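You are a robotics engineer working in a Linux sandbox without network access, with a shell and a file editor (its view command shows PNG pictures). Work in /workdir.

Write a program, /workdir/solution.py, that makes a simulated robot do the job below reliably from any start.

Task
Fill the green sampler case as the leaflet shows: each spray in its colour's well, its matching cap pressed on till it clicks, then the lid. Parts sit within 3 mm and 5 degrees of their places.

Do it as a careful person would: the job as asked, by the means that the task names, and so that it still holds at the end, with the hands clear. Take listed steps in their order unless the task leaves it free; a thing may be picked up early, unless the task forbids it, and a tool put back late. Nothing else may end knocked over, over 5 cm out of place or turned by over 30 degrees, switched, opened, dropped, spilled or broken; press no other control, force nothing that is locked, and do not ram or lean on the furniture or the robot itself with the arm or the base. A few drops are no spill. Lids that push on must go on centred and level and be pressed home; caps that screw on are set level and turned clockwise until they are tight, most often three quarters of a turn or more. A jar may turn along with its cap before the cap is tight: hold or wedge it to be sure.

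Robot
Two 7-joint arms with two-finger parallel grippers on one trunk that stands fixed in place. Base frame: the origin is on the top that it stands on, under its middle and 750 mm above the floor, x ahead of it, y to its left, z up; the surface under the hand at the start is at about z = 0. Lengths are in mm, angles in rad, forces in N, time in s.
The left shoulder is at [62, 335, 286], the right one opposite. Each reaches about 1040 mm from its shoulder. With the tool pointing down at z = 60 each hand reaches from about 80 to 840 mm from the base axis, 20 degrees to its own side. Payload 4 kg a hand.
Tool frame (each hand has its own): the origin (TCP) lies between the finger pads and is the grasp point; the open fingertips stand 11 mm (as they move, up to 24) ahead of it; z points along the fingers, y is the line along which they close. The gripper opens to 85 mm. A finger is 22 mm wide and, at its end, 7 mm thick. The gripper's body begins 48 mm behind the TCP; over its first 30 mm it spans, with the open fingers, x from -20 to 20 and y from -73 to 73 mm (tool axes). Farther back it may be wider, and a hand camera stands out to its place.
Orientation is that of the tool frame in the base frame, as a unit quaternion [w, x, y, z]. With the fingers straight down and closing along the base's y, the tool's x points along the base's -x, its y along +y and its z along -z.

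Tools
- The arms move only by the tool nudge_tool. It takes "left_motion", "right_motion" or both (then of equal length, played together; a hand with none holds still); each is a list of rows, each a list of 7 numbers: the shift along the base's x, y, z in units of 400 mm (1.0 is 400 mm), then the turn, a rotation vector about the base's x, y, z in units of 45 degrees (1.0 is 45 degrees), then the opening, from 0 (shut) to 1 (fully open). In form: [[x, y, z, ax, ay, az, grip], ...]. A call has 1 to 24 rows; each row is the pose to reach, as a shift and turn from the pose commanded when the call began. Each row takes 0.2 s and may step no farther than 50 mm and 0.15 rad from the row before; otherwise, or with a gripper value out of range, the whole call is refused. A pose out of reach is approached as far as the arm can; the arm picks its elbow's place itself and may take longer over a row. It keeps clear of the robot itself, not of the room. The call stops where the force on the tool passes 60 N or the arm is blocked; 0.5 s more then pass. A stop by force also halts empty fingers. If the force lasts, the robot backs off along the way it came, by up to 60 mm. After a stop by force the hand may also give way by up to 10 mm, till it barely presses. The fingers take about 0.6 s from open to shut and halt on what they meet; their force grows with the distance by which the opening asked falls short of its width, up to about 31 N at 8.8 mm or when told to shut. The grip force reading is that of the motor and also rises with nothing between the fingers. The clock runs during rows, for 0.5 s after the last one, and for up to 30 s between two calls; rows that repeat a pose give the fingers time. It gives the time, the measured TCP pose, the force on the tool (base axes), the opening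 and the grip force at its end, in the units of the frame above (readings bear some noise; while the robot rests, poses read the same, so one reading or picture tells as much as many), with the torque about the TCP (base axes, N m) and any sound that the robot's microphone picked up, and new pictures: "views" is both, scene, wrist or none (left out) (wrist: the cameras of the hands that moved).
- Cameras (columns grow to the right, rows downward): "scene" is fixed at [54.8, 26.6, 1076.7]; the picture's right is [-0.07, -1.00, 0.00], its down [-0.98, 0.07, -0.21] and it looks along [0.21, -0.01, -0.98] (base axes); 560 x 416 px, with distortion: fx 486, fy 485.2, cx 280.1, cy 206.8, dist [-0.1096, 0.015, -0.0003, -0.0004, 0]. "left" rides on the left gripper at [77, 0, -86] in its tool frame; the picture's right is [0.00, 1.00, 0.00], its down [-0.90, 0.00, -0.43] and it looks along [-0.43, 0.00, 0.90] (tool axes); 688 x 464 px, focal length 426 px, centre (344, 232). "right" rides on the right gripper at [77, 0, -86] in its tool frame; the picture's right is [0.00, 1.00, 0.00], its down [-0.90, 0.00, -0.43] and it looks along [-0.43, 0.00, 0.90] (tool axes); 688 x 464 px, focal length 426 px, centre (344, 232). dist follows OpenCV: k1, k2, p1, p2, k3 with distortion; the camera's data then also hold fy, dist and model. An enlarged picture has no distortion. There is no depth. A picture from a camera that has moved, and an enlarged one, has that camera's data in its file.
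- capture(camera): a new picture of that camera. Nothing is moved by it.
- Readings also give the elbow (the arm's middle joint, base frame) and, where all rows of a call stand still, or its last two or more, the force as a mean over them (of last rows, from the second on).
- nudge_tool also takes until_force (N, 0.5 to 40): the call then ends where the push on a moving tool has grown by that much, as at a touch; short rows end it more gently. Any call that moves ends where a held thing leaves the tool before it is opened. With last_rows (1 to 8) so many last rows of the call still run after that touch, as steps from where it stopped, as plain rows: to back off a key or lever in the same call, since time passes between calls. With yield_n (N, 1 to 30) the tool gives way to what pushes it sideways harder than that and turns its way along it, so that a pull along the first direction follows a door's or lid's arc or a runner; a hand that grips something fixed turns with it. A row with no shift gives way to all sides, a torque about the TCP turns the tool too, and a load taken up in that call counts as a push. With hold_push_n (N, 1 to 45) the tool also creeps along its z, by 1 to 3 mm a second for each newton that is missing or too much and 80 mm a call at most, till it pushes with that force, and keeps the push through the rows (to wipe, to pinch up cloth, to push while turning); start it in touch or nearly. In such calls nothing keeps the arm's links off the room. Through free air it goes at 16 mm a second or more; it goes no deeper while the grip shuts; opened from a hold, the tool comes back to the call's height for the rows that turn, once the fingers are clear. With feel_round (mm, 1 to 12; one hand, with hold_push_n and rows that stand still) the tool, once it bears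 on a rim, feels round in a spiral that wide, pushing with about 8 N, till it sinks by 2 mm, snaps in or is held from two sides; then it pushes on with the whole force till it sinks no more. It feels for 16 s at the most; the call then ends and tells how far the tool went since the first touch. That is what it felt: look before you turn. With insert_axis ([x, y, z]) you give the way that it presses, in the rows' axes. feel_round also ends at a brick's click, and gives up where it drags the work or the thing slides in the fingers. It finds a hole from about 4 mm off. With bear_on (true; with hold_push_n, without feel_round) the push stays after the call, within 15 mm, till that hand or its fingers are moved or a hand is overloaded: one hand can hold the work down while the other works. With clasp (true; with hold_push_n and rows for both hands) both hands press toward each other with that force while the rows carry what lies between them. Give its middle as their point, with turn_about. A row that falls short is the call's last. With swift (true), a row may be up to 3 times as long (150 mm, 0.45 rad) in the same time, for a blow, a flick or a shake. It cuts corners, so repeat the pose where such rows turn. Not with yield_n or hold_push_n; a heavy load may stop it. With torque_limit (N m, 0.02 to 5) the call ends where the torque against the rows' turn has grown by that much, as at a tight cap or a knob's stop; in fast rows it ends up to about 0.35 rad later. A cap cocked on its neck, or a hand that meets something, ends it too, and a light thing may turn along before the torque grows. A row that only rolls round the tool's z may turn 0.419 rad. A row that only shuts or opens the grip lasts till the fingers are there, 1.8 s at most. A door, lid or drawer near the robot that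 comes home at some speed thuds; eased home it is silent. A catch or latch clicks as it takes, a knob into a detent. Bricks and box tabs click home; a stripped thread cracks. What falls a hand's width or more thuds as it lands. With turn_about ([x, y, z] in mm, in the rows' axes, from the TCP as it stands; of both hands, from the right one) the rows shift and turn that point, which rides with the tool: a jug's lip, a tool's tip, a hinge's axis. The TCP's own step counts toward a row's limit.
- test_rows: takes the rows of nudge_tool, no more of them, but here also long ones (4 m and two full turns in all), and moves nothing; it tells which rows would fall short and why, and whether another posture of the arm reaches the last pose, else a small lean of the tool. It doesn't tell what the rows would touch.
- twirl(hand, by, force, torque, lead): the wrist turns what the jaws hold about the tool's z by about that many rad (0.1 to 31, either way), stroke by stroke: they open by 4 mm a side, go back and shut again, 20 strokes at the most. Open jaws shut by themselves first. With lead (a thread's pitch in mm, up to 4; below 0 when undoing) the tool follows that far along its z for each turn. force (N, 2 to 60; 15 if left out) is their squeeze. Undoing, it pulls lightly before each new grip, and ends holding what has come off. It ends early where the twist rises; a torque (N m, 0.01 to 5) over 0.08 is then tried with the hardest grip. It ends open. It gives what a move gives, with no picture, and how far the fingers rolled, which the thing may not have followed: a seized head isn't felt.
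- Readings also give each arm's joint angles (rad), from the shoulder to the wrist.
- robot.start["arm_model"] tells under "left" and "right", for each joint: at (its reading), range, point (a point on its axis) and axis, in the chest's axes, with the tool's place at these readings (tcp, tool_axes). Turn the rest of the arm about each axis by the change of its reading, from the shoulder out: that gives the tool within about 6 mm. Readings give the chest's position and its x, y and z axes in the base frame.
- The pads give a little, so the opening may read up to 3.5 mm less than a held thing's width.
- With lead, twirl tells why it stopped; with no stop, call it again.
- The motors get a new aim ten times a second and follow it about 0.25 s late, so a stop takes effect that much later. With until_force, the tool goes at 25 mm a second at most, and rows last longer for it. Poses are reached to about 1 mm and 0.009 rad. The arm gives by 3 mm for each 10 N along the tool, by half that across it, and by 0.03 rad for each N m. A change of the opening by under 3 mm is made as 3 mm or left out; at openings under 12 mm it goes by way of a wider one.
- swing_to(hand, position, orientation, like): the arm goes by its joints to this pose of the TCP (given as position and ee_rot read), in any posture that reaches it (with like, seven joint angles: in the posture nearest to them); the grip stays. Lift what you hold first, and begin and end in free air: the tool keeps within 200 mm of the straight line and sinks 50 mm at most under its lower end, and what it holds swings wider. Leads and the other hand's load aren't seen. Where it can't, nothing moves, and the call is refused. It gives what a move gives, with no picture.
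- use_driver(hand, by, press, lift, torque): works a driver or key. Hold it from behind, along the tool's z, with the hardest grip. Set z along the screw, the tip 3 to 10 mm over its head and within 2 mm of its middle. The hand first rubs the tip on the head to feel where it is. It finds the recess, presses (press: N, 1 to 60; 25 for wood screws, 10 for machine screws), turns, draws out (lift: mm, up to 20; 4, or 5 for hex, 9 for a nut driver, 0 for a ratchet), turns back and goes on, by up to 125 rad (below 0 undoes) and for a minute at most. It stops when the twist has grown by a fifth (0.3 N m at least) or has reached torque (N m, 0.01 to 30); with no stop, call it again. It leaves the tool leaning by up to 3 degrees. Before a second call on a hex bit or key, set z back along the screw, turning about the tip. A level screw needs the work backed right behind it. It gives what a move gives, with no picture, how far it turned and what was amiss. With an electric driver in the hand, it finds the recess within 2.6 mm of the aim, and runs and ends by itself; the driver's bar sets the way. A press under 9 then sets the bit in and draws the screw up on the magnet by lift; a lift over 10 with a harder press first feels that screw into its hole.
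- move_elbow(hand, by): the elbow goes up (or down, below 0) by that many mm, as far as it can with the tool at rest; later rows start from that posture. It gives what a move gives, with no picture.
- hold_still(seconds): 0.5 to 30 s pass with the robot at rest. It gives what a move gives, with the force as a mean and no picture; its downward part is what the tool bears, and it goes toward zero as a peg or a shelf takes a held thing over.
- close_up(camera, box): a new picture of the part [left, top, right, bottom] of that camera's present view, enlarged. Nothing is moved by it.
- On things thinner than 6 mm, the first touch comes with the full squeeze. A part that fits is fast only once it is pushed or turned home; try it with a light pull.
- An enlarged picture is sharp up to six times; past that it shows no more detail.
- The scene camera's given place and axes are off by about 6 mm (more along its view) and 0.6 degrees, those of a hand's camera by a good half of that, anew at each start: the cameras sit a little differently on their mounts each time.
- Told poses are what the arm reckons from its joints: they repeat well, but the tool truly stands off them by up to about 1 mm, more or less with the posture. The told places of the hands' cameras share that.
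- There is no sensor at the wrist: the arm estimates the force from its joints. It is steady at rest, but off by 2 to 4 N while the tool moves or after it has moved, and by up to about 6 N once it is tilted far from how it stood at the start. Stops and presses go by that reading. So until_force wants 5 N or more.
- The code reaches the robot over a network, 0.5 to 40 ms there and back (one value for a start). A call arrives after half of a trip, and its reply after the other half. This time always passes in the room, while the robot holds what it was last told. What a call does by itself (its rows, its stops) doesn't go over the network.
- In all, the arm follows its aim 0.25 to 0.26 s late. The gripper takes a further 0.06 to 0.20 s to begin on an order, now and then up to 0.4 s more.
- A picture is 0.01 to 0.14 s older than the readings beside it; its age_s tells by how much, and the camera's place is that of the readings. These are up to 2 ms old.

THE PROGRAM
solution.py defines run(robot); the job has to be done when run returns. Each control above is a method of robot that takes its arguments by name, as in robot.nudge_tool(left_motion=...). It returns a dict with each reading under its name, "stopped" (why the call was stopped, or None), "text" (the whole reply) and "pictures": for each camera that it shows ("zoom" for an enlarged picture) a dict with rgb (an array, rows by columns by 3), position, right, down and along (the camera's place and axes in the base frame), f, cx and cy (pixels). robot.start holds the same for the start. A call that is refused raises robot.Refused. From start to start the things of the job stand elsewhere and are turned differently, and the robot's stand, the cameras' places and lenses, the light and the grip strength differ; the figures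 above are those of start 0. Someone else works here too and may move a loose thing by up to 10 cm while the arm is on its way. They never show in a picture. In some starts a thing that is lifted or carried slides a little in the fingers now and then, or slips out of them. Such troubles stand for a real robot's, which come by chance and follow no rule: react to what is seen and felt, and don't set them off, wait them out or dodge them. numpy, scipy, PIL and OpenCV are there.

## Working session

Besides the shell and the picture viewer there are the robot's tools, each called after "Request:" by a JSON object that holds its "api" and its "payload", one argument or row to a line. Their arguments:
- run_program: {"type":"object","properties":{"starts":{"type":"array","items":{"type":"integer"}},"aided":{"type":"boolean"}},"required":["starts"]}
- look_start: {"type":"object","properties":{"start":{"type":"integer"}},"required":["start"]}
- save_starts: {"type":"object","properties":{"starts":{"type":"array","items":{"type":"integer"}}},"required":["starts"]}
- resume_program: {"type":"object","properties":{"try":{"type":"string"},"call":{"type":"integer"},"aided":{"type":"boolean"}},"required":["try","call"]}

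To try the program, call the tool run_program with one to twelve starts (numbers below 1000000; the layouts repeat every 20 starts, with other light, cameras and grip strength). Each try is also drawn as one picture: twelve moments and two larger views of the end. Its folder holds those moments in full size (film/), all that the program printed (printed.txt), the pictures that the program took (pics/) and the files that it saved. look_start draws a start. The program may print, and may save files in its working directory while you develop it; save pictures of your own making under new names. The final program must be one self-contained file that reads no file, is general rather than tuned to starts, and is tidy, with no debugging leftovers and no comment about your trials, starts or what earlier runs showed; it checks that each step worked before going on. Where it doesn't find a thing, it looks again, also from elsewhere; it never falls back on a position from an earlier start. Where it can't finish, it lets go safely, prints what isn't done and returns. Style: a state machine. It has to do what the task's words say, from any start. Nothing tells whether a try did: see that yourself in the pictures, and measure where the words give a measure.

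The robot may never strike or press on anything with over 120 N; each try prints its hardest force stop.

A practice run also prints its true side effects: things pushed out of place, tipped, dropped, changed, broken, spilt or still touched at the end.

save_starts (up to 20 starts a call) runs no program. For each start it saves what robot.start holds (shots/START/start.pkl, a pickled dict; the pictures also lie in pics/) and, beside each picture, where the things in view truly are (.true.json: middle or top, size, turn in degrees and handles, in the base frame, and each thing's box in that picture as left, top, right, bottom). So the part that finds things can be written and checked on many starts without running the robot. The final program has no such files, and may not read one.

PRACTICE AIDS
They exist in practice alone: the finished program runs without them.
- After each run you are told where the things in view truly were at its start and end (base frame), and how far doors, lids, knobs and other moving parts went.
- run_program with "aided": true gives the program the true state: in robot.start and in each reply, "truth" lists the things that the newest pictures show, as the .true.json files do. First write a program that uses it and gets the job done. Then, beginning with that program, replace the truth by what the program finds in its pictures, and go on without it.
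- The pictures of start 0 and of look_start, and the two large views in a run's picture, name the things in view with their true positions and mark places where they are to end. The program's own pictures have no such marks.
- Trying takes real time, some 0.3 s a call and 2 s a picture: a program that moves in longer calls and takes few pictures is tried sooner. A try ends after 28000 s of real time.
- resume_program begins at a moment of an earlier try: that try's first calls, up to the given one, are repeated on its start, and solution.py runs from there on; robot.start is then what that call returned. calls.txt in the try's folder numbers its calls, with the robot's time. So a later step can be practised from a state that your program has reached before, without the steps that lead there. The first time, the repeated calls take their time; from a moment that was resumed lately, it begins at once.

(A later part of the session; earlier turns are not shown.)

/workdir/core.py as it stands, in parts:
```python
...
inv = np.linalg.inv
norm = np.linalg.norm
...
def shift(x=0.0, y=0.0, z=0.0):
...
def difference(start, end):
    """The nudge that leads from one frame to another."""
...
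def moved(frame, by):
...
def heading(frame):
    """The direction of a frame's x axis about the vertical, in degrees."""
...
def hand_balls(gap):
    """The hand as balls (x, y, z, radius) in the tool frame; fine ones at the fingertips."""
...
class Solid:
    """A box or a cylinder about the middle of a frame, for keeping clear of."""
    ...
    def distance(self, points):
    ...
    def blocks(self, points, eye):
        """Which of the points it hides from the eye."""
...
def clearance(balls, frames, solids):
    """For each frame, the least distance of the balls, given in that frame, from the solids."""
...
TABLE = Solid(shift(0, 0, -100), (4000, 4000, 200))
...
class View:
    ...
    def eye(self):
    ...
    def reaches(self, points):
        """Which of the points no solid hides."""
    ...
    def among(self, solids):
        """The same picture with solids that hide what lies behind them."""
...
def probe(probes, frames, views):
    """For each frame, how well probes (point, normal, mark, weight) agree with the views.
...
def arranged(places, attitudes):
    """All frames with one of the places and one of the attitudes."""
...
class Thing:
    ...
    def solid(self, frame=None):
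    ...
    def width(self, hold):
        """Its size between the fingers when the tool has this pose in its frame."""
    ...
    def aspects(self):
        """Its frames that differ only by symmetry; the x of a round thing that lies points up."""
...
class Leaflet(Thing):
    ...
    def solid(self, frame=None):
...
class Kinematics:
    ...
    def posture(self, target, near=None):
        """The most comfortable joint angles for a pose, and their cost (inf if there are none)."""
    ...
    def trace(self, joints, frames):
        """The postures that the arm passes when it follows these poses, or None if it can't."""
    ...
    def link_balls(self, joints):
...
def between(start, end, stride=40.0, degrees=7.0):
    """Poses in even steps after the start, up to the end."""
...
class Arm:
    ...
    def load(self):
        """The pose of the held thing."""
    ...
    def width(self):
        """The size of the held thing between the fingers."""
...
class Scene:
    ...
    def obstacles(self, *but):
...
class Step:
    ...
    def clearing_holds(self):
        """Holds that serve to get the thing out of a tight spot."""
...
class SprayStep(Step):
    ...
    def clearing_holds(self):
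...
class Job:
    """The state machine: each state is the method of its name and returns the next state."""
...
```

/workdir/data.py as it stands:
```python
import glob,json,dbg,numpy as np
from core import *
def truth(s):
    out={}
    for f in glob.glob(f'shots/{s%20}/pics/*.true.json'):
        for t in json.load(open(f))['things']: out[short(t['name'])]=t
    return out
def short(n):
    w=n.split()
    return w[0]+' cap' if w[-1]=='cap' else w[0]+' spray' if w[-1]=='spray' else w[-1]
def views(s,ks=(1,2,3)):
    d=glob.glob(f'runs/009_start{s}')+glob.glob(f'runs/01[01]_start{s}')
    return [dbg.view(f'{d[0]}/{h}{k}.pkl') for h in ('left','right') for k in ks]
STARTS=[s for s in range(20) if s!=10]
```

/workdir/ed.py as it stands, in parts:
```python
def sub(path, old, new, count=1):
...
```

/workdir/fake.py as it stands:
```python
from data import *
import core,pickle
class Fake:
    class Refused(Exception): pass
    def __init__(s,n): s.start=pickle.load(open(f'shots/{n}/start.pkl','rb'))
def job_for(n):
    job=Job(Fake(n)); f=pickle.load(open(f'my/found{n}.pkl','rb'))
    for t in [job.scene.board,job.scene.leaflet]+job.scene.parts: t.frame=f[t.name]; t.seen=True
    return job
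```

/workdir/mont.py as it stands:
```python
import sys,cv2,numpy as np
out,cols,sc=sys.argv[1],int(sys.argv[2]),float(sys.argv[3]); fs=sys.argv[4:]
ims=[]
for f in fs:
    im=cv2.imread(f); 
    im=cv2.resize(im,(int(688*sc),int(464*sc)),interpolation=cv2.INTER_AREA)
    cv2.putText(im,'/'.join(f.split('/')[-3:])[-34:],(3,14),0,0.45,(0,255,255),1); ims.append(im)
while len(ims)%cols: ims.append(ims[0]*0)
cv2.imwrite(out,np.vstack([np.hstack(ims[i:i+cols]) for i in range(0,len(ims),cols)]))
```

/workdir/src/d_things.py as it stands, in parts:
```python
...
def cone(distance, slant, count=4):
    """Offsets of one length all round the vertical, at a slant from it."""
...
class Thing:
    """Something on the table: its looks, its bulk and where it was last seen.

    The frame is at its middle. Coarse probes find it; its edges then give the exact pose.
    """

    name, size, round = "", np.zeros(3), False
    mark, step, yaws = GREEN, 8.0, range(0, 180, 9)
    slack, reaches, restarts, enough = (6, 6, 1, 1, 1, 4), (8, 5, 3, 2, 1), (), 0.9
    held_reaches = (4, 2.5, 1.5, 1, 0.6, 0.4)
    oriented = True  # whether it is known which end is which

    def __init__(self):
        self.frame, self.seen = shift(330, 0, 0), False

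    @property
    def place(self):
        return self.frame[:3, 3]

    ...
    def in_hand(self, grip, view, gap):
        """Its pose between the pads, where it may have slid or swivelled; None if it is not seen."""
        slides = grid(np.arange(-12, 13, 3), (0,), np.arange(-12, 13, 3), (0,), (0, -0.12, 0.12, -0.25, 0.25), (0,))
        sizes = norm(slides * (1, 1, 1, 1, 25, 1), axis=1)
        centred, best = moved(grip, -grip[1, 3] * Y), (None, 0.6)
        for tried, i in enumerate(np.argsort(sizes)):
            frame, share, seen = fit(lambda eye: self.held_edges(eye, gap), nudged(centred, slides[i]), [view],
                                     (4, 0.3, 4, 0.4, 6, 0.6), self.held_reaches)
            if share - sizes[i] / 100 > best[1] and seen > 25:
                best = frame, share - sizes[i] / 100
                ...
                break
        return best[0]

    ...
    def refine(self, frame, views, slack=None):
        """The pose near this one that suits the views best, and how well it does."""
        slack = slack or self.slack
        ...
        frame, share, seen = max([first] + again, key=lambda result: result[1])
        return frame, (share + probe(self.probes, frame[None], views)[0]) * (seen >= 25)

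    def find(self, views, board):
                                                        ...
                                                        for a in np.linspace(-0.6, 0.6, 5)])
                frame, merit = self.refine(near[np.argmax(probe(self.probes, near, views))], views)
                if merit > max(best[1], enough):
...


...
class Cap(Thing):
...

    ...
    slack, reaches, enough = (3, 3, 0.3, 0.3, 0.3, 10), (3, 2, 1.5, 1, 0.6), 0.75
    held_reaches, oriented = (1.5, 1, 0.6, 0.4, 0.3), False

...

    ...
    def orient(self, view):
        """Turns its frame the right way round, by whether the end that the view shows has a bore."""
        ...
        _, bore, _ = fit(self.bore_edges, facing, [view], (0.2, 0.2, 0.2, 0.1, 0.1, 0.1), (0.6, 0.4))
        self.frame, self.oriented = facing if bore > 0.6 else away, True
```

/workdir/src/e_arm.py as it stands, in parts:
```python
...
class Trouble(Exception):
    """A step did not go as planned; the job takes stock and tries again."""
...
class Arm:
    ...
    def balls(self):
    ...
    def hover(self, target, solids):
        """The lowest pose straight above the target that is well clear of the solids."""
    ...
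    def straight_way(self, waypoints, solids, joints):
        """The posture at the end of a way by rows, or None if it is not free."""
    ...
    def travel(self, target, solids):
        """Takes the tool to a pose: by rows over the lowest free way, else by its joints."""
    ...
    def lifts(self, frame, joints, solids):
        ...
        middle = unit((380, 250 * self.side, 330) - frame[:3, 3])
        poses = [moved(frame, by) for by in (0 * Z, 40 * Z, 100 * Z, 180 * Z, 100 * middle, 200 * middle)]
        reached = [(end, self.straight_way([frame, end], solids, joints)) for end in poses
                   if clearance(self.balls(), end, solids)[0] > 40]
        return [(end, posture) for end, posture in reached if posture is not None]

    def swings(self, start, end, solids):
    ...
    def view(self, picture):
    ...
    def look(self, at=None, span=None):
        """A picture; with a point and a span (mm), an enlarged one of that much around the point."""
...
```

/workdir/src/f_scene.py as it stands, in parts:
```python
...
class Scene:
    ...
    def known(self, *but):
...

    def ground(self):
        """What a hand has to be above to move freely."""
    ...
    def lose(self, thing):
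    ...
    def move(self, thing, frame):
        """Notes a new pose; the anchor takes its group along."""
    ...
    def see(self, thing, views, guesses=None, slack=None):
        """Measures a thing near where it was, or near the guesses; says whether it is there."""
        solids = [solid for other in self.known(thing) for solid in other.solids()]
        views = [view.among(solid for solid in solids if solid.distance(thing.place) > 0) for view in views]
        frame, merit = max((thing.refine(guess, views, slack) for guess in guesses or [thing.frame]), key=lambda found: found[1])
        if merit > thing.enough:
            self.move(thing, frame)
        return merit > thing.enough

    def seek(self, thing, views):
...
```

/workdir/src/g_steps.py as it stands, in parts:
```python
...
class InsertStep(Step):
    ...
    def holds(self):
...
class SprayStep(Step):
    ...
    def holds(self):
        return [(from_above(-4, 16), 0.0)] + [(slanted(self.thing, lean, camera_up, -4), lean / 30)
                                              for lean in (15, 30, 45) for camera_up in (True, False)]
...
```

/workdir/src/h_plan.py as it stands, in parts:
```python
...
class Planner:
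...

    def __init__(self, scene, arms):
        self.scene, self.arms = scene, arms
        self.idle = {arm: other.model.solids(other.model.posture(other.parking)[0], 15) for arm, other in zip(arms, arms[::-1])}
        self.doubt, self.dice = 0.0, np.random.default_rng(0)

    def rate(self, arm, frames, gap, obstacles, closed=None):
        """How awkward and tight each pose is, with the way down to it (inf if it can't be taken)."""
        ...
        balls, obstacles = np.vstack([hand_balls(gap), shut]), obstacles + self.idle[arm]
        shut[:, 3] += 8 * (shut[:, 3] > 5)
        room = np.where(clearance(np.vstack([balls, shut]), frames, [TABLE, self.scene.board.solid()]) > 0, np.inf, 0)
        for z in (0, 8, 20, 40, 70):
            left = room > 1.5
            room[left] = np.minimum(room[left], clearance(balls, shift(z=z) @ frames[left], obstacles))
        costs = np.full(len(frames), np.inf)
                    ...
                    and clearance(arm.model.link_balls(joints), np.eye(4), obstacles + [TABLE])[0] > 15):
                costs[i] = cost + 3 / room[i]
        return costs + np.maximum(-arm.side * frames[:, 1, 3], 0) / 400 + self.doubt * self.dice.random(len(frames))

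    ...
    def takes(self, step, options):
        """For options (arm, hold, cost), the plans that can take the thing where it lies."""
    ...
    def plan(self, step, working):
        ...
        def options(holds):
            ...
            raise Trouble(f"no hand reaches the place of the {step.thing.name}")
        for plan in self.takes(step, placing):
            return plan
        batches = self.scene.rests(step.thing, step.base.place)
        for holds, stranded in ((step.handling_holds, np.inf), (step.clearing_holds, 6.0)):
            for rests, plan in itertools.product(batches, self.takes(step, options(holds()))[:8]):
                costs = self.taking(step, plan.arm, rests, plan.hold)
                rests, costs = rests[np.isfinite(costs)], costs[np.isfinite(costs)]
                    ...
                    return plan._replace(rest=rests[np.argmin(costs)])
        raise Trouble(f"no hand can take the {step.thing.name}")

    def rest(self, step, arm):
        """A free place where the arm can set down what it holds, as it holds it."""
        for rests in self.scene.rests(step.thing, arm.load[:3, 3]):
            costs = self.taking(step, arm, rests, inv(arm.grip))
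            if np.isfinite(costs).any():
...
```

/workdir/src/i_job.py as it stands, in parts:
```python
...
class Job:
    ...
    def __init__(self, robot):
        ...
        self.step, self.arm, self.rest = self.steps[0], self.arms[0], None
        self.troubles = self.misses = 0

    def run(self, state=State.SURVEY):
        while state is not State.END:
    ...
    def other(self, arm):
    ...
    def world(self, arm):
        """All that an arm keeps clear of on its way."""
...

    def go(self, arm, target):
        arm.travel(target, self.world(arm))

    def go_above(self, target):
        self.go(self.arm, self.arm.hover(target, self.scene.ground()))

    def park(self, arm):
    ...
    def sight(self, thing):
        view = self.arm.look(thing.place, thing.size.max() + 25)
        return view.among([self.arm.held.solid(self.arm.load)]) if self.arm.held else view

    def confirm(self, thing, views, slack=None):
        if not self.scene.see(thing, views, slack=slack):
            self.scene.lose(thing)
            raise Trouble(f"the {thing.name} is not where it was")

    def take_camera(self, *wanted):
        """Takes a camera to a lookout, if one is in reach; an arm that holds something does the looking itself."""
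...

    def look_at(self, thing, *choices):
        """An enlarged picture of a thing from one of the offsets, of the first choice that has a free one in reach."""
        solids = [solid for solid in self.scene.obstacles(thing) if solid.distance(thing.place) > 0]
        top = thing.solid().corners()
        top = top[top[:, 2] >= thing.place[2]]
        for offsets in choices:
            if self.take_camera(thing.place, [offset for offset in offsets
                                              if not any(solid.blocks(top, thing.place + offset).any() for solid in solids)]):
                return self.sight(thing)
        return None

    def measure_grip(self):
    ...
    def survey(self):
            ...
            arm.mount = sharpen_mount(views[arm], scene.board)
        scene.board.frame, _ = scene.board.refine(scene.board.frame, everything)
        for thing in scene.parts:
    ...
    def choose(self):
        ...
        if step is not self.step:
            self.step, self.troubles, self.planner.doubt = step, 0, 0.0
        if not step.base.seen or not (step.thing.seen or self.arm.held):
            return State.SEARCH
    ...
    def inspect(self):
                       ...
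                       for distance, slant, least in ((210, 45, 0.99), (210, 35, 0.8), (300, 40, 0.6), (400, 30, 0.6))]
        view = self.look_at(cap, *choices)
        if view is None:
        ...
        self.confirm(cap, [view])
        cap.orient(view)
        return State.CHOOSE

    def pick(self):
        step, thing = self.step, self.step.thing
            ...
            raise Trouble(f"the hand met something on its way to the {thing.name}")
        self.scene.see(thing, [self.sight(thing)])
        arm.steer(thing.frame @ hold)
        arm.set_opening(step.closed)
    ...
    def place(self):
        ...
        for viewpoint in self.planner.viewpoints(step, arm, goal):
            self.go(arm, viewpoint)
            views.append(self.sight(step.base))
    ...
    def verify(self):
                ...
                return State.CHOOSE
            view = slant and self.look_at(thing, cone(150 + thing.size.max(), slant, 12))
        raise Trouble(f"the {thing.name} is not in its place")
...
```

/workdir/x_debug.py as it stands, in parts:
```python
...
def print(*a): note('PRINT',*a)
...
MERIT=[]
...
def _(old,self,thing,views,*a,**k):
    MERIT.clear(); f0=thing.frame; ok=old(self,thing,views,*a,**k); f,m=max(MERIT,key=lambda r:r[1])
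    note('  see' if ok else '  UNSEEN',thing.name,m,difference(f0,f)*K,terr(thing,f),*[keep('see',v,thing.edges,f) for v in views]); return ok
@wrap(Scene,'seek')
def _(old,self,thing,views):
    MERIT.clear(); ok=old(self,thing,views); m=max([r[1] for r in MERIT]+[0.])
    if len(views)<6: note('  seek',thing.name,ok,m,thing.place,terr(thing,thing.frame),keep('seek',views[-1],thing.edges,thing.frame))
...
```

View /workdir/my/m.png

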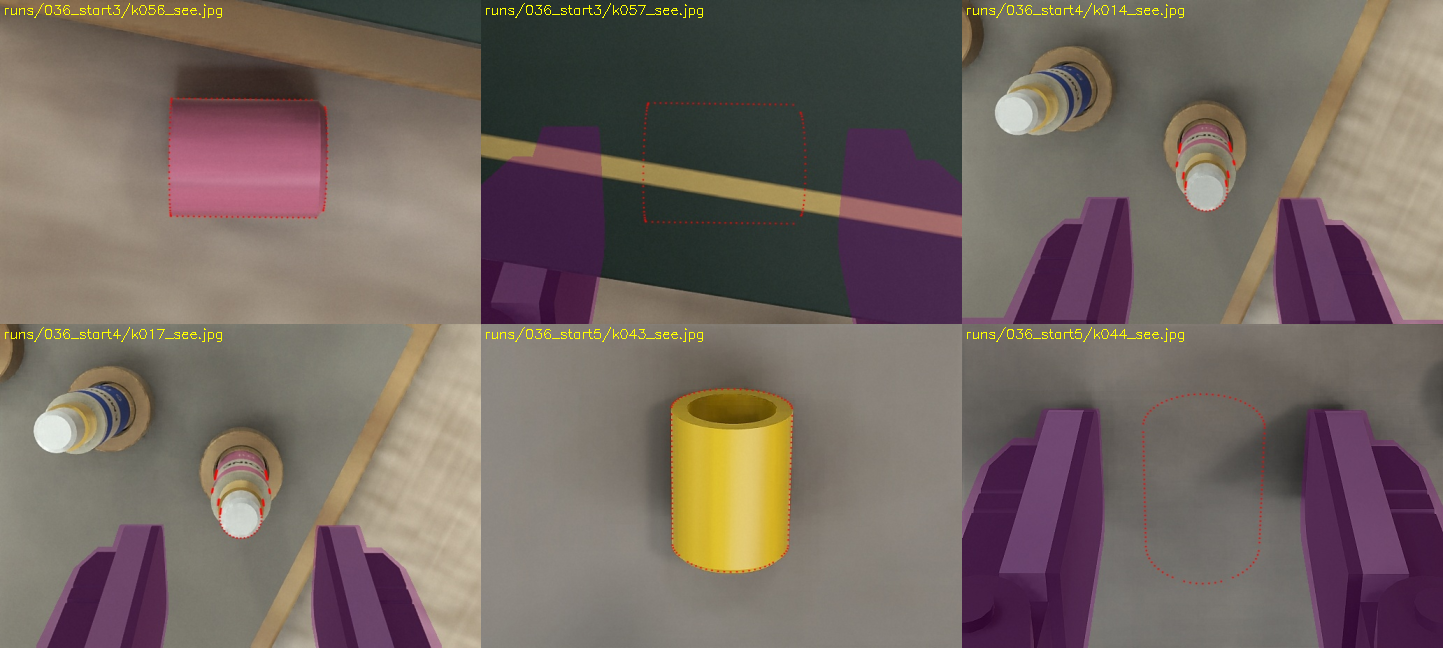

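```bash
cd /workdir && python3 mont.py my/m.png 3 0.7 runs/036_start8/k05[78]*.jpg runs/036_start8/k06[156]*.jpg runs/036_start5/k064*.jpg;  grep -B1 -A3 "PICK pink cap" runs/036_start8/log.txt | grep plan; sed -n 250,260p runs/036_start5/calls.txt; python3 - <<'E'
import pickle,numpy as np
np.set_printoptions(precision=2,suppress=True)
s=pickle.load(open('/workdir/runs/036_start5/snaps.pkl','rb')); print(list(s)); 
k=260;print({a:b for a,b in s[k]['readings'].items() if a.startswith('left_')})
E
for f in runs/036_start3/travel*; do python3 t_trav.py $f; break; done
```

```text
344   plan left lean 90 1.11 rest [240.  -40.   17.5] [-0.5  0.9  0. ] cpu 1
392   plan right lean 35 1.63  cpu 1
250 435.6 s close_up
251 441.2 s nudge_tool
252 442.4 s nudge_tool
253 447.0 s swing_to
254 451.6 s swing_to
255 453.5 s nudge_tool
256 453.5 s close_up
257 454.8 s nudge_tool
258 459.4 s nudge_tool
259 460.1 s nudge_tool
260 462.2 s nudge_tool
[19, 31, 42, 59, 72, 82, 96, 105, 117, 128, 140, 153, 165, 168, 183, 184, 186, 201, 208, 219, 232, 248, 250, 260, 261, 264, 277, 284, 294, 308, 313, 315, 317, 319, 321, 323, 325, 327, 329]
{'left_position': [125.2, -201.1, 121.6], 'left_ee_rot': [0.0, 0.93, 0.366, 0.006], 'left_force': [0.0, -2.1, -1.0], 'left_ft_torque': [0.3, 0.03, -0.05], 'left_finger_gap': 30.7, 'left_finger_force': 0.1, 'left_joint angles': [1.223, 0.752, -0.403, 1.436, 0.332, 1.025, -2.454], 'left_elbow': [163.1, 62.9, 595.0], 'left_mean force': [-0.02, -1.59, -1.1]}
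joints [-0.131 -0.017  0.347  1.801  0.007  1.358  0.476] spare [2.67333 1.93211 2.45733 0.64973 2.79733 0.53404 2.32833] aim [ 329.91 -470.06  330.09] [-8.57252759e-17  8.92357071e-33 -1.00000000e+00] target [ 139.82757165 -379.1052464   117.22230018] [ 0.42866205  0.79868677 -0.42231303]
nearest [-4.63198112e-01 -1.31361766e-02 -4.44089210e-16  1.79886699e+00
 -4.74650174e-05  1.35590102e+00  4.63096660e-01] 0.2617993877991494 20 best (array([-2.21597707,  0.98136631, -0.63926011,  2.35558157,  0.02749504,
        0.98777757,  2.55995184]), np.float64(1.21643957081389))
trace False clear [60.          9.75396549] links [] 37
exits [array([ 329.91, -470.06,  330.09]), array([ 329.91, -470.06,  370.09]), array([ 329.91, -470.06,  430.09]), array([ 352.10428133, -372.55403974,  330.05012207]), array([ 374.29856266, -275.04807948,  330.01024415])] entries []
```

View /workdir/my/m.png

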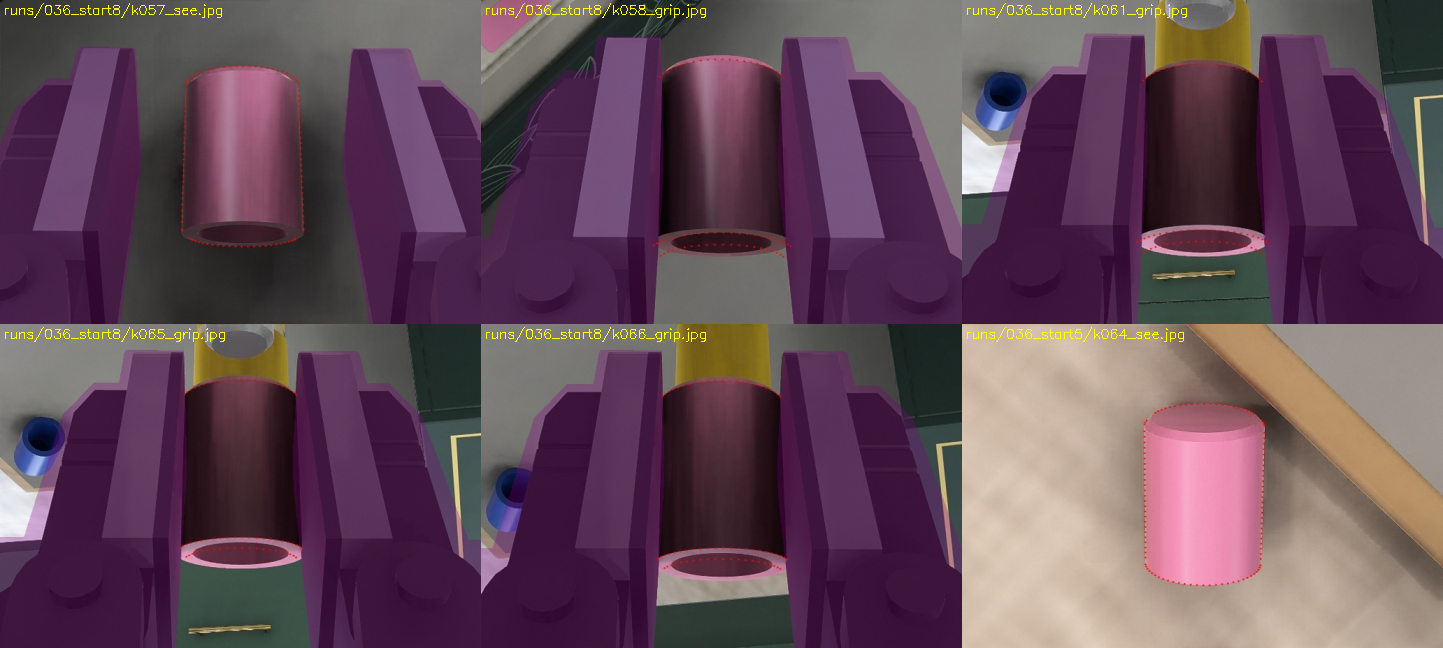

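```bash
cd /workdir && L(){ awk -v a=$2 -v b=$3 '$1>=a && $1<=b' runs/$1/log.txt | cut -c1-125; echo; }; L 036_start8 338 395; grep -h bore runs/03[56]*/log.txt | awk '{printf "%s ",$3}'; python3 mont.py my/m.png 3 0.7 runs/036_start8/k05[0-5]*.jpg
```

```text
341 VERIFY yellow cap #193
341   see yellow cap 1.47 [  0.2   0.    0.6   1.3  -1.2 149.9] err [-0.2 -0.  -0.1] k049
341 INSPECT pink cap #194
344   see pink cap 1.26 [ 0.1 -1.1  0.1 -0.  -0.  -0.3] err [0.6 0.1 0.7] k050
344   bore 0.19 [ 1.  -0.2  0. ]
344 PICK pink cap #196
344   plan left lean 90 1.11 rest [240.  -40.   17.5] [-0.5  0.9  0. ] cpu 1
366   see pink cap 1.39 [-0.8 -0.5 -0.1  0.   0.   0. ] err [ 0.9 -0.6  0.6] k051
372   see pink cap 1.39 [ 0.2  0.5 -0.4  0.   0.1 -0. ] err [ 1.1 -0.1  0.3] k052
378   grip 1.00 38 [-0.9  0.   1.6  0.  -0.7 -0.1] 16.40 err [ 1.7 -0.1 -1.4] k053
378 SET_DOWN pink cap #213
383   grip 1.00 38 [-0.3  0.   0.3 -0.  -0.1  0. ] 16.40 err [-0.7  1.4 -2.1] k054
392   see pink cap 1.46 [ 1.8 -1.7  0.  -0.1 -0.  -0.5] err [ 0.8 -0.7  0.5] k055
392 PICK pink cap #220
392   plan right lean 35 1.63  cpu 1

0.00 0.00 1.00 0.00 0.07 0.00 0.00 1.00 1.00 1.00 0.93 1.00 0.26 0.00 0.00 0.91 0.00 1.00 0.00 1.00 1.00 1.00 1.00 0.00 0.00 1.00 1.00 0.00 1.00 1.00 0.05 1.00 0.00 0.00 0.00 0.00 0.19 
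```

View /workdir/my/m.png

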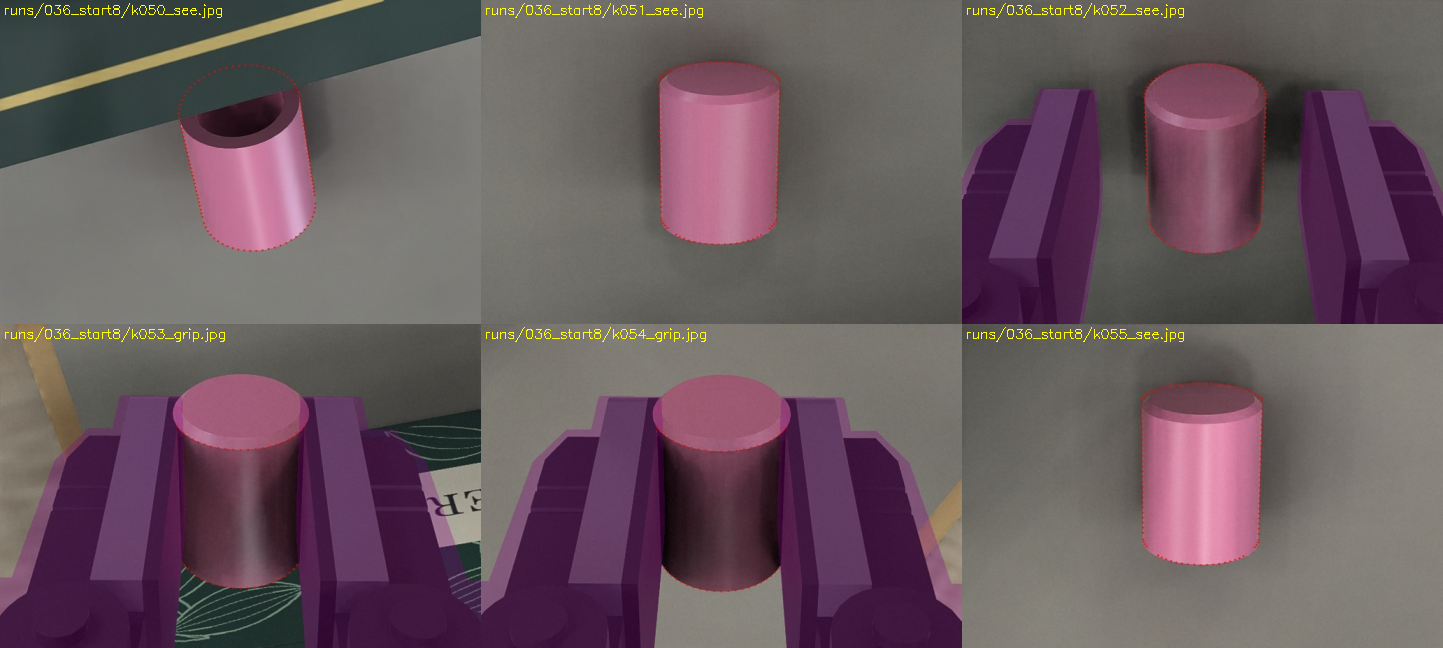

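```bash
cd /workdir && cat >> fake.py <<'E'
def job_at(folder,call=None):
    S=pickle.load(open(f'runs/{folder}/snaps.pkl','rb')); d=S[call or list(S)[-1]]
    r=Fake(0); r.start={**pickle.load(open(f'runs/{folder}/start.pkl','rb')),**d['readings']}
    job=Job(r); T={t.name:t for t in [job.scene.board,job.scene.leaflet]+job.scene.parts}
    for n,f in d['things'].items(): T[n].frame,T[n].seen,T[n].oriented=f
    job.scene.packed=[T[n] for n in d['packed']]
    for s,x in zip(job.steps,d['done']): s.done,s.clicked=x
    for a,x in zip(job.arms,d['arms']): vars(a).update(x); a.held=T.get(x['held'])
    job.arm=job.arms[d['arm']]; job.step=job.steps[d['step']]; job.rest=d['rest']; job.misses=d['misses']
    return job
E
grep plan runs/036_start3/log.txt | tail -3; cat > /tmp/w.py <<'E'
import sys; sys.path.insert(0,'/workdir')
from fake import *
np.set_printoptions(precision=1,suppress=True,linewidth=200)
job=job_at('036_start5'); sc=job.scene; P=job.planner; step=job.step; th=step.thing
print(th.name,th.place,th.frame[:3,2],'board',sc.board.place,heading(sc.board.frame))
for h,c in step.clearing_holds():
    fr=np.array(th.aspects())@h; w=th.width(h); shut=hand_balls(w); B=np.vstack([hand_balls(w+14),shut]); shut[:,3]+=8*(shut[:,3]>5)
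    fl=clearance(np.vstack([B,shut]),fr,[TABLE,sc.board.solid()])[0]
    rm=min(clearance(B,shift(z=z)@fr,sc.obstacles(th))[0] for z in (0,20,70))
    if fl>0 and rm>-5:
        out=[]
        for a in job.arms:
            j,cost=a.model.posture(fr[0]); out.append(f'{a.name[0]} {cost:.1f} tr {a.model.trace(j,between(fr[0],moved(fr[0],110*Z))) is not None} idle {clearance(B,fr,P.idle[a])[0]:.0f} links {clearance(a.model.link_balls(j),np.eye(4),sc.obstacles())[0]:.0f} {clearance(a.model.link_balls(j),np.eye(4),P.idle[a])[0]:.0f}' if cost<99 else '-')
        print(w,fr[0][:3,2],f'{c:.1f} floor {fl:.1f} room {rm:.1f}',*out)
E
python3 /tmp/w.py
```

```text
586   plan right lean 25 3.76  cpu 1
589   plan right lean 25 4.62  cpu 1
592   plan right lean 35 6.46  cpu 1
purple cap [ 132.6 -354.4    8.2] [ 0.8 -0.6  0. ] board [280.9  -1.    4.3] -89.88222162598939
22.0 [-0.4 -0.5 -0.8] 1.1 floor 0.7 room -1.2 l 0.0 tr True idle 60 links 56 60 -
22.0 [-0.4 -0.5 -0.8] 1.4 floor 3.0 room -0.3 l 0.0 tr True idle 60 links 56 60 -
22.0 [-0.4 -0.5 -0.8] 1.3 floor 0.9 room -4.0 l 0.0 tr True idle 60 links 56 60 -
22.0 [-0.4 -0.5 -0.8] 1.6 floor 3.9 room -3.0 l 0.0 tr True idle 60 links 56 60 -
22.0 [-0.4 -0.5 -0.8] 1.9 floor 6.2 room -2.1 l 0.0 tr True idle 60 links 56 60 -
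22.0 [-0.4 -0.5 -0.8] 1.1 floor 0.7 room -1.2 l 0.0 tr True idle 36 links 56 60 -
22.0 [-0.4 -0.5 -0.8] 1.4 floor 3.0 room -0.3 l 0.0 tr True idle 35 links 56 60 -
22.0 [-0.4 -0.5 -0.8] 1.3 floor 0.9 room -4.0 l 0.0 tr True idle 33 links 56 60 -
22.0 [-0.4 -0.5 -0.8] 1.6 floor 3.9 room -3.0 l 0.0 tr True idle 32 links 56 60 -
22.0 [-0.4 -0.5 -0.8] 1.9 floor 6.2 room -2.1 l 0.0 tr True idle 31 links 56 60 -
```

```bash
cd /workdir && python3 - <<'E'
from ed import sub
# 1, 2, 10
sub('h_plan.py','''        shut[:, 3] += 8 * (shut[:, 3] > 5)
        room = np.where(clearance(np.vstack([balls, shut]), frames, [TABLE, self.scene.board.solid()]) > 0, np.inf, 0)
''','''        shut[:, 3] += 8 * (shut[:, 3] > 5)
        balls[:, 3] += 4 * (balls[:, 3] >= 10)
        floors = [TABLE, Solid(self.scene.board.frame, self.scene.board.size + (6, 6, 0))]
        room = np.where(clearance(np.vstack([balls, shut]), frames, floors) > -0.8, np.inf, 0)
''')
sub('h_plan.py','''                costs[i] = cost + 3 / room[i]
''','''                failures = sum(other is arm and norm(difference(frame, frames[i]) * (1, 1, 1, 60, 60, 60)) < 25 for other, frame in self.shunned)
                costs[i] = cost + 3 / room[i] + self.AWKWARD * failures
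''')
sub('h_plan.py','''    def __init__(self, scene, arms):
''','''    AWKWARD = 4.5  # the cost from which a detour is preferred

    def __init__(self, scene, arms):
''')
sub('h_plan.py','''        self.doubt, self.dice = 0.0, np.random.default_rng(0)
''','''        self.doubt, self.dice = 0.0, np.random.default_rng(0)
        self.shunned = []  # arms and tool poses that have led to trouble
''')
sub('h_plan.py','''        for plan in self.takes(step, placing):
            return plan
''','''        direct = self.takes(step, placing)
        if direct and direct[0].cost < min(option[2] for option in placing) + self.AWKWARD:
            return direct[0]
''')
sub('h_plan.py','''            for rests, plan in itertools.product(batches, self.takes(step, options(holds()))[:8]):
''','''            plans = [plan for plan in self.takes(step, options(holds())) if plan.cost < stranded]
            for rests, plan in itertools.product(batches, plans[:8]):
''')
sub('h_plan.py','''        for holds, stranded in ((step.handling_holds, np.inf), (step.clearing_holds, 6.0)):''','''        for holds, dearest, stranded in ((step.handling_holds, self.AWKWARD, np.inf), (step.clearing_holds, np.inf, 9.0)):''')
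sub('h_plan.py','if plan.cost < stranded]','if plan.cost < dearest]')
sub('h_plan.py','''        raise Trouble(f"no hand can take the {step.thing.name}")
''','''        if not direct:
            raise Trouble(f"no hand can take the {step.thing.name}")
        return direct[0]
''')
sub('h_plan.py','''        """A free place where the arm can set down what it holds, as it holds it."""
        for rests in self.scene.rests(step.thing, arm.load[:3, 3]):
            costs''','''        """A free place where the arm can set down what it holds, as it holds it; at worst a little above one."""
        for height, rests in itertools.product((0, 4, 8, 14), self.scene.rests(step.thing, arm.load[:3, 3])):
            rests = shift(z=height) @ rests
            costs''')
# 3
sub('e_arm.py','''        poses = [moved(frame, by) for by in (0 * Z, 40 * Z, 100 * Z, 180 * Z, 100 * middle, 200 * middle)]
        reached = [(end, self.straight_way([frame, end], solids, joints)) for end in poses
                   if clearance(self.balls(), end, solids)[0] > 40]
        return [(end, posture) for end, posture in reached if posture is not None]
''','''        for shifts in ([0 * Z, 40 * Z, 100 * Z, 180 * Z, 100 * middle, 200 * middle], cone(70, 60, 8) + cone(130, 60, 8)):
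            ends = arranged(shifts, [frame])
            reached = [(end, self.straight_way([frame, end], solids, joints)) for end in ends[clearance(self.balls(), ends, solids) > 40]]
            reached = [(end, posture) for end, posture in reached if posture is not None]
            if reached:
                break
        return reached[:6]
''')
# 4
sub('d_things.py','''        """The pose near this one that suits the views best, and how well it does."""''','''        """The pose near this one that suits the views best, the share of its edges that show, and its merit."""''')
sub('d_things.py','''        return frame, (share + probe(self.probes, frame[None], views)[0]) * (seen >= 25)''','''        return frame, share * (seen >= 25), (share + probe(self.probes, frame[None], views)[0]) * (seen >= 25)''')
sub('d_things.py','frame, merit = self.refine(near','frame, _, merit = self.refine(near')
sub('i_job.py','scene.board.frame, _ = scene.board.refine(scene.board.frame, everything)','scene.board.frame = scene.board.refine(scene.board.frame, everything)[0]')
sub('f_scene.py','''        solids = [solid for other in self.known(thing) for solid in other.solids()]
        views = [view.among(solid for solid in solids if solid.distance(thing.place) > 0) for view in views]
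        frame, merit = max((thing.refine(guess, views, slack) for guess in guesses or [thing.frame]), key=lambda found: found[1])
        if merit > thing.enough:
            self.move(thing, frame)
        return merit > thing.enough
''','''        frame, share, merit = max((thing.refine(guess, views, slack) for guess in guesses or [thing.frame]), key=lambda found: found[2])
        there = merit > thing.enough or share > 0.7
        if there:
            self.move(thing, frame)
        return there
''')
sub('f_scene.py','''    def ground(self):''','''    def screens(self, thing):
        """What may hide a thing."""
        return [solid for solid in self.obstacles(thing) if solid.distance(thing.place) > 0]

    def ground(self):''')
sub('i_job.py','''        view = self.arm.look(thing.place, thing.size.max() + 25)
''','''        view = self.arm.look(thing.place, thing.size.max() + 25).among(self.scene.screens(thing))
''')
sub('i_job.py','''    def look_at(self, thing, *choices):
        """An enlarged picture of a thing from one of the offsets, of the first choice that has a free one in reach."""
        solids = [solid for solid in self.scene.obstacles(thing) if solid.distance(thing.place) > 0]
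        top = thing.solid().corners()
        top = top[top[:, 2] >= thing.place[2]]
        for offsets in choices:
            if self.take_camera(thing.place, [offset for offset in offsets
                                              if not any(solid.blocks(top, thing.place + offset).any() for solid in solids)]):
                return self.sight(thing)
        return None
''','''    def look_at(self, thing, above, *choices):
        """An enlarged picture that shows all of a thing above some height, from the first choice of offsets that allows it."""
        corners, screens = thing.solid().corners(), self.scene.screens(thing)
        corners = corners[corners[:, 2] > above]
        for offsets in choices:
            if self.take_camera(thing.place, [offset for offset in offsets
                                              if not any(solid.blocks(corners, thing.place + offset).any() for solid in screens)]):
                return self.sight(thing)
        return None
''')
sub('i_job.py','self.look_at(cap, *choices)','self.look_at(cap, 0, *choices)')
sub('i_job.py','self.look_at(thing, cone(150','self.look_at(thing, thing.place[2], cone(150')
# 5
sub('g_steps.py','camera_up, -4), lean / 30)','camera_up, -4), lean / 30 + 0.8 * (not camera_up))')
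# 6
sub('i_job.py','''        self.scene.see(thing, [self.sight(thing)])
        arm.steer''','''        view = self.sight(thing)
        if view.reaches(thing.place[None]).all():
            self.confirm(thing, [view])
        arm.steer''')
# 7, 8
sub('d_things.py','''        self.frame, self.oriented = facing if bore > 0.6 else away, True''','''        self.frame, self.oriented = facing if bore > 0.5 else away, not 0.35 < bore < 0.65''')
sub('i_job.py','''        cap.orient(view)
''','''        cap.orient(view)
        if not cap.oriented:
            raise Trouble(f"the open end of the {cap.name} is in doubt")
''')
sub('d_things.py','best = moved(grip, -grip[1, 3] * Y), (None, 0.6)','best = moved(grip, -grip[1, 3] * Y), (None, 0.0)')
sub('d_things.py','''            if share - sizes[i] / 100 > best[1] and seen > 25:''','''            if share > self.held_share and seen > 25 and share - sizes[i] / 100 > best[1]:''')
sub('d_things.py','''    held_reaches = (4, 2.5, 1.5, 1, 0.6, 0.4)
''','''    held_reaches, held_share = (4, 2.5, 1.5, 1, 0.6, 0.4), 0.65
''')
sub('d_things.py','''    held_reaches, oriented = (1.5, 1, 0.6, 0.4, 0.3), False''','''    held_reaches, held_share, oriented = (1.5, 1, 0.6, 0.4, 0.3), 0.78, False''')
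# shunning
sub('i_job.py','''        self.troubles = self.misses = 0
''','''        self.troubles = self.misses = 0
        self.intent = None  # the arm and the tool pose that the present move serves
''')
sub('i_job.py','''            self.step, self.troubles, self.planner.doubt = step, 0, 0.0
''','''            self.step, self.troubles, self.planner.doubt, self.planner.shunned = step, 0, 0.0, []
''')
sub('i_job.py','''        self.intent = None  # the arm and the tool pose that the present move serves
''','')
sub('i_job.py','''    def go(self, arm, target):
        arm.travel(target, self.world(arm))

    def go_above(self, target):
        self.go(self.arm, self.arm.hover(target, self.scene.ground()))
''','''    def go(self, arm, target, purpose=None):
        """Takes an arm to a pose; if it fails, that pose, or the one it was to lead to, is shunned."""
        try:
            arm.travel(target, self.world(arm))
        except Trouble:
            self.planner.shunned.append((arm, target if purpose is None else purpose))
            raise

    def go_above(self, target):
        self.go(self.arm, self.arm.hover(target, self.scene.ground()), target)
''')
sub('i_job.py','''            self.scene.lose(thing)
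            raise Trouble(f"the hand met''','''            self.scene.lose(thing)
            self.planner.shunned.append((arm, thing.frame @ hold))
            raise Trouble(f"the hand met''')
sub('i_job.py','''            self.go(arm, viewpoint)''','''            self.go(arm, viewpoint, goal @ inv(arm.grip))''')
sub('/workdir/x_debug.py','f,m=max(MERIT,key=lambda r:r[1])','f,sh,m=max(MERIT,key=lambda r:r[2])')
sub('/workdir/x_debug.py',"thing.name,m,difference(f0","thing.name,sh,m,difference(f0")
sub('/workdir/x_debug.py','m=max([r[1] for r in MERIT]','m=max([r[2] for r in MERIT]')
E
./build.sh; cat > /tmp/w.py <<'E'
import sys; sys.path.insert(0,'/workdir')
from fake import *
np.set_printoptions(precision=1,suppress=True,linewidth=200)
for f in ('036_start5','036_start3'):
  job=job_at(f); p=job.planner.plan(job.step,job.arm); print(p.cost,p.arm.name,(p.aspect@p.hold)[:3,2],p.rest is not None)
E
python3 /tmp/w.py; python3 t_trav.py $(ls runs/036_start3/travel* | head -1) | tail -1;  (python3 t_plan.py 0 1 2 3 4 5 6 7 8 9 > /tmp/a.txt & python3 t_plan.py 11 12 13 14 15 16 17 18 19 > /tmp/b.txt; wait; cat /tmp/a.txt /tmp/b.txt); python3 t_insp.py
```

```text
4.759097348702399 left [-0.4 -0.5 -0.8] True
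2.70389785513456 right [ 0.4  0.8 -0.4] False
exits [array([ 329.91, -470.06,  330.09]), array([ 329.91, -470.06,  370.09]), array([ 329.91, -470.06,  430.09]), array([ 352.10428133, -372.55403974,  330.05012207]), array([ 374.29856266, -275.04807948,  330.01024415])] entries [array([ 200.44934992, -379.1052464 ,  152.22230018]), array([ 139.82757165, -439.72702467,  152.22230018]), array([ 182.69364215, -421.9713169 ,  152.22230018]), array([ 252.41087415, -379.1052464 ,  182.22230018]), array([ 139.82757165, -491.68854889,  182.22230018]), array([ 219.43598829, -458.71366304,  182.22230018])]
0: l0 l15 l15 l15 l15 l15 l52@220/l90R r35@0/r25@0 r52@280/r122R r130R/r35@0 l90R/l42@0 l0 19
1: l0 r0 r0 l15 r0 r0 l90R/l90R r130R/r42@0 l90R/l52@80 r90eR/r90eR r42@20/l90R r0 20
2: l0 l15 l15 l15 l15 l15 l90R/r25@160 l70R/l110R l90eR/l90eR l42@0/l90R r90eR/r90eR r0 24
3: l0 r0 r0 l15 r0 r0 l90eR/l90eR r90eR/r90eR r35@0/r35@0 r35@0/r25@0 l90R/l90R r0 24
4: l0 r0 l15 l15 l30 r0 r42@180/l90R l52@80/r35@0 l122R/l58R l42@280/l90R l90R/r35@10 r0 20
5: l0 r0 r0 r0 r0 r0 l90R/l90R l90eR/l90eR ----/---- l42@80/l90R l90R/l90R r0 19
6: l0 l15 l30 l0 l15 l15 l90eR/l90eR r90R/r35@0 r130R/r42@80 l42@0/r52@80 r90eR/r90eR r0 23
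7: l0 l15 l15 l15 l15 l15 l42@210/r90R l42@0/l90R l90R/l90R l90R/r42@280 l90R/l52@30 r0 21
8: l0 r0 r0 l15 r0 r0 r52@240/r52@240 l90R/l90R l25@0/l155R l42@0/l90R l90R/l52@350 r0 21
9: l0 l15 l15 l15 l15 l15 l52@210/l90R l90R/r35@0 r42@280/l90R l35@0/r25@0 l42@30/l90R l0 20
11: l0 r0 r0 l15 r0 r0 l90R/l90R l90R/l90R r0R/r130R r122R/r42@0 l52@290/l90R l0 25
12: l0 r0 l15 l15 l15 l15 l42@160/l42@160 l42@0/r130R l90R/l90R r70R/r110R l90eR/l90eR r0 23
13: l0 r0 l30 l15 l30 l15 l42@210/l90R l90eR/l90eR r90R/l42@0 l122R/l52@80 r42@300/l90R r0 19
14: l0 l15 l15 l15 l15 l15 l52@180/r42@130 r42@280/l90R l25@0/l155R r90eR/r90eR l90R/l52@20 r0 23
15: l0 r0 l30 r0 r0 r0 r52@200/l90R l110R/l70R l90R/l90R l52@280/l90R l25@180/r130R r0 22
16: l0 r0 l30 l15 r0 r0 l52@220/r42@180 l42@80/l90R r122R/r58R l42@80/r25@350 r90eR/r90eR r0 18
17: l0 l15 l15 l15 l30 r0 r42@180/l90R r90R/r35@0 l42@80/r90R r90eR/r90eR l42@80/r25@0 r0 19
18: l0 l15 l15 l15 l30 l15 l42@200/l90R l42@0/r35@0 r35@0/l90R l90eR/l90eR r42@310/r35@320 r0 20
19: l0 r0 l30 l15 l30 l15 l52@120/r35@200 l90R/l90R l52@280/r35@0 l90R/l90R l42@330/r42@30 r0 20
0 r1 l1 l1 r1 l1 0 | 1 r1 r1 l1 r1 l1 0 | 2 r1 l1 r1 r1 r1 0 | 3 l2 r1 l1 l1 l1 1 | 4 r1 l1 l1 l1 r1 0 | 5 r1 l1 r3 l1 l1 1 | 6 l1 r1 r1 l1 r1 0 | 7 r1 l1 r1 r1 l1 1 | 8 l1 l2 l1 l1 r1 1 | 9 r1 r1 l1 l1 r1 0 | 11 l2 l2 r1 r1 l1 1 | 12 l1 r1 l1 r1 l1 0 | 13 l1 r1 l1 l1 r1 0 | 14 l1 r1 l1 l1 l1 1 | 15 r1 l2 l1 r1 l1 1 | 16 l1 l1 r1 l1 r1 0 | 17 l1 r1 l1 r1 r1 0 | 18 r1 r1 r1 l1 l1 0 | 19 l1 l2 l1 r1 r1 1 | 
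```

```bash
cd /workdir && ls && wc -l src/* && cat build.sh s.sh
```

```text
__pycache__
build.sh
core.py
data.py
dbg.py
ed.py
fake.py
kin0.py
lib0.py
mont.py
my
pics
runs
s.sh
shots
solution.py
src
start0
t_ba.py
t_box.py
t_cal.py
t_cal2.py
t_col.py
t_dims.py
t_dims2.py
t_dims3.py
t_find.py
t_fing.py
t_hand.py
t_insp.py
t_joint.py
t_kin.py
t_leaf.py
t_lid.py
t_ov.py
t_plan.py
t_rings.py
t_room.py
t_sp.py
t_tint.py
t_trav.py
t_why.py
tf.sh
x_1.py
x_2.py
x_3.py
x_4.py
x_5.py
x_6.py
x_7.py
x_8.py
x_9.py
x_debug.py
x_meas.py
x_note.py
x_survey.py
  106 src/a_base.py
   98 src/b_parts.py
  255 src/c_fit.py
   54 src/d_see.py
  350 src/d_things.py
  380 src/e_arm.py
   75 src/f_scene.py
  194 src/g_steps.py
  110 src/h_plan.py
  312 src/i_job.py
 1934 total
#!/bin/sh
# ./build.sh            -> solution.py with debugging;  ./build.sh final -> clean;  ./build.sh FOLDER CALL -> resume
cd /workdir; cat src/[a-z]_*.py > core.py
if [ "$1" = final ]; then cp core.py solution.py; else cat core.py x_debug.py > solution.py; fi
if [ -n "$2" ]; then printf 'def run(robot): restore(robot,"%s",%s).run(State.CHOOSE)\n' "$1" "$2" >> solution.py; fi
python3 -m py_compile core.py solution.py
#!/bin/sh
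# summary of runs
for d in runs/$1_*; do echo "== $d"; grep -E "PRINT|REFUSED|STOP|real|UNSEEN|NOT FOUND|NOGRIP|heard (thud|cr)|SET_DOWN|SEARCH" $d/log.txt | cut -c1-${2:-130}; grep -A12 Traceback $d/printed.txt 2>/dev/null | tail -6; done
```

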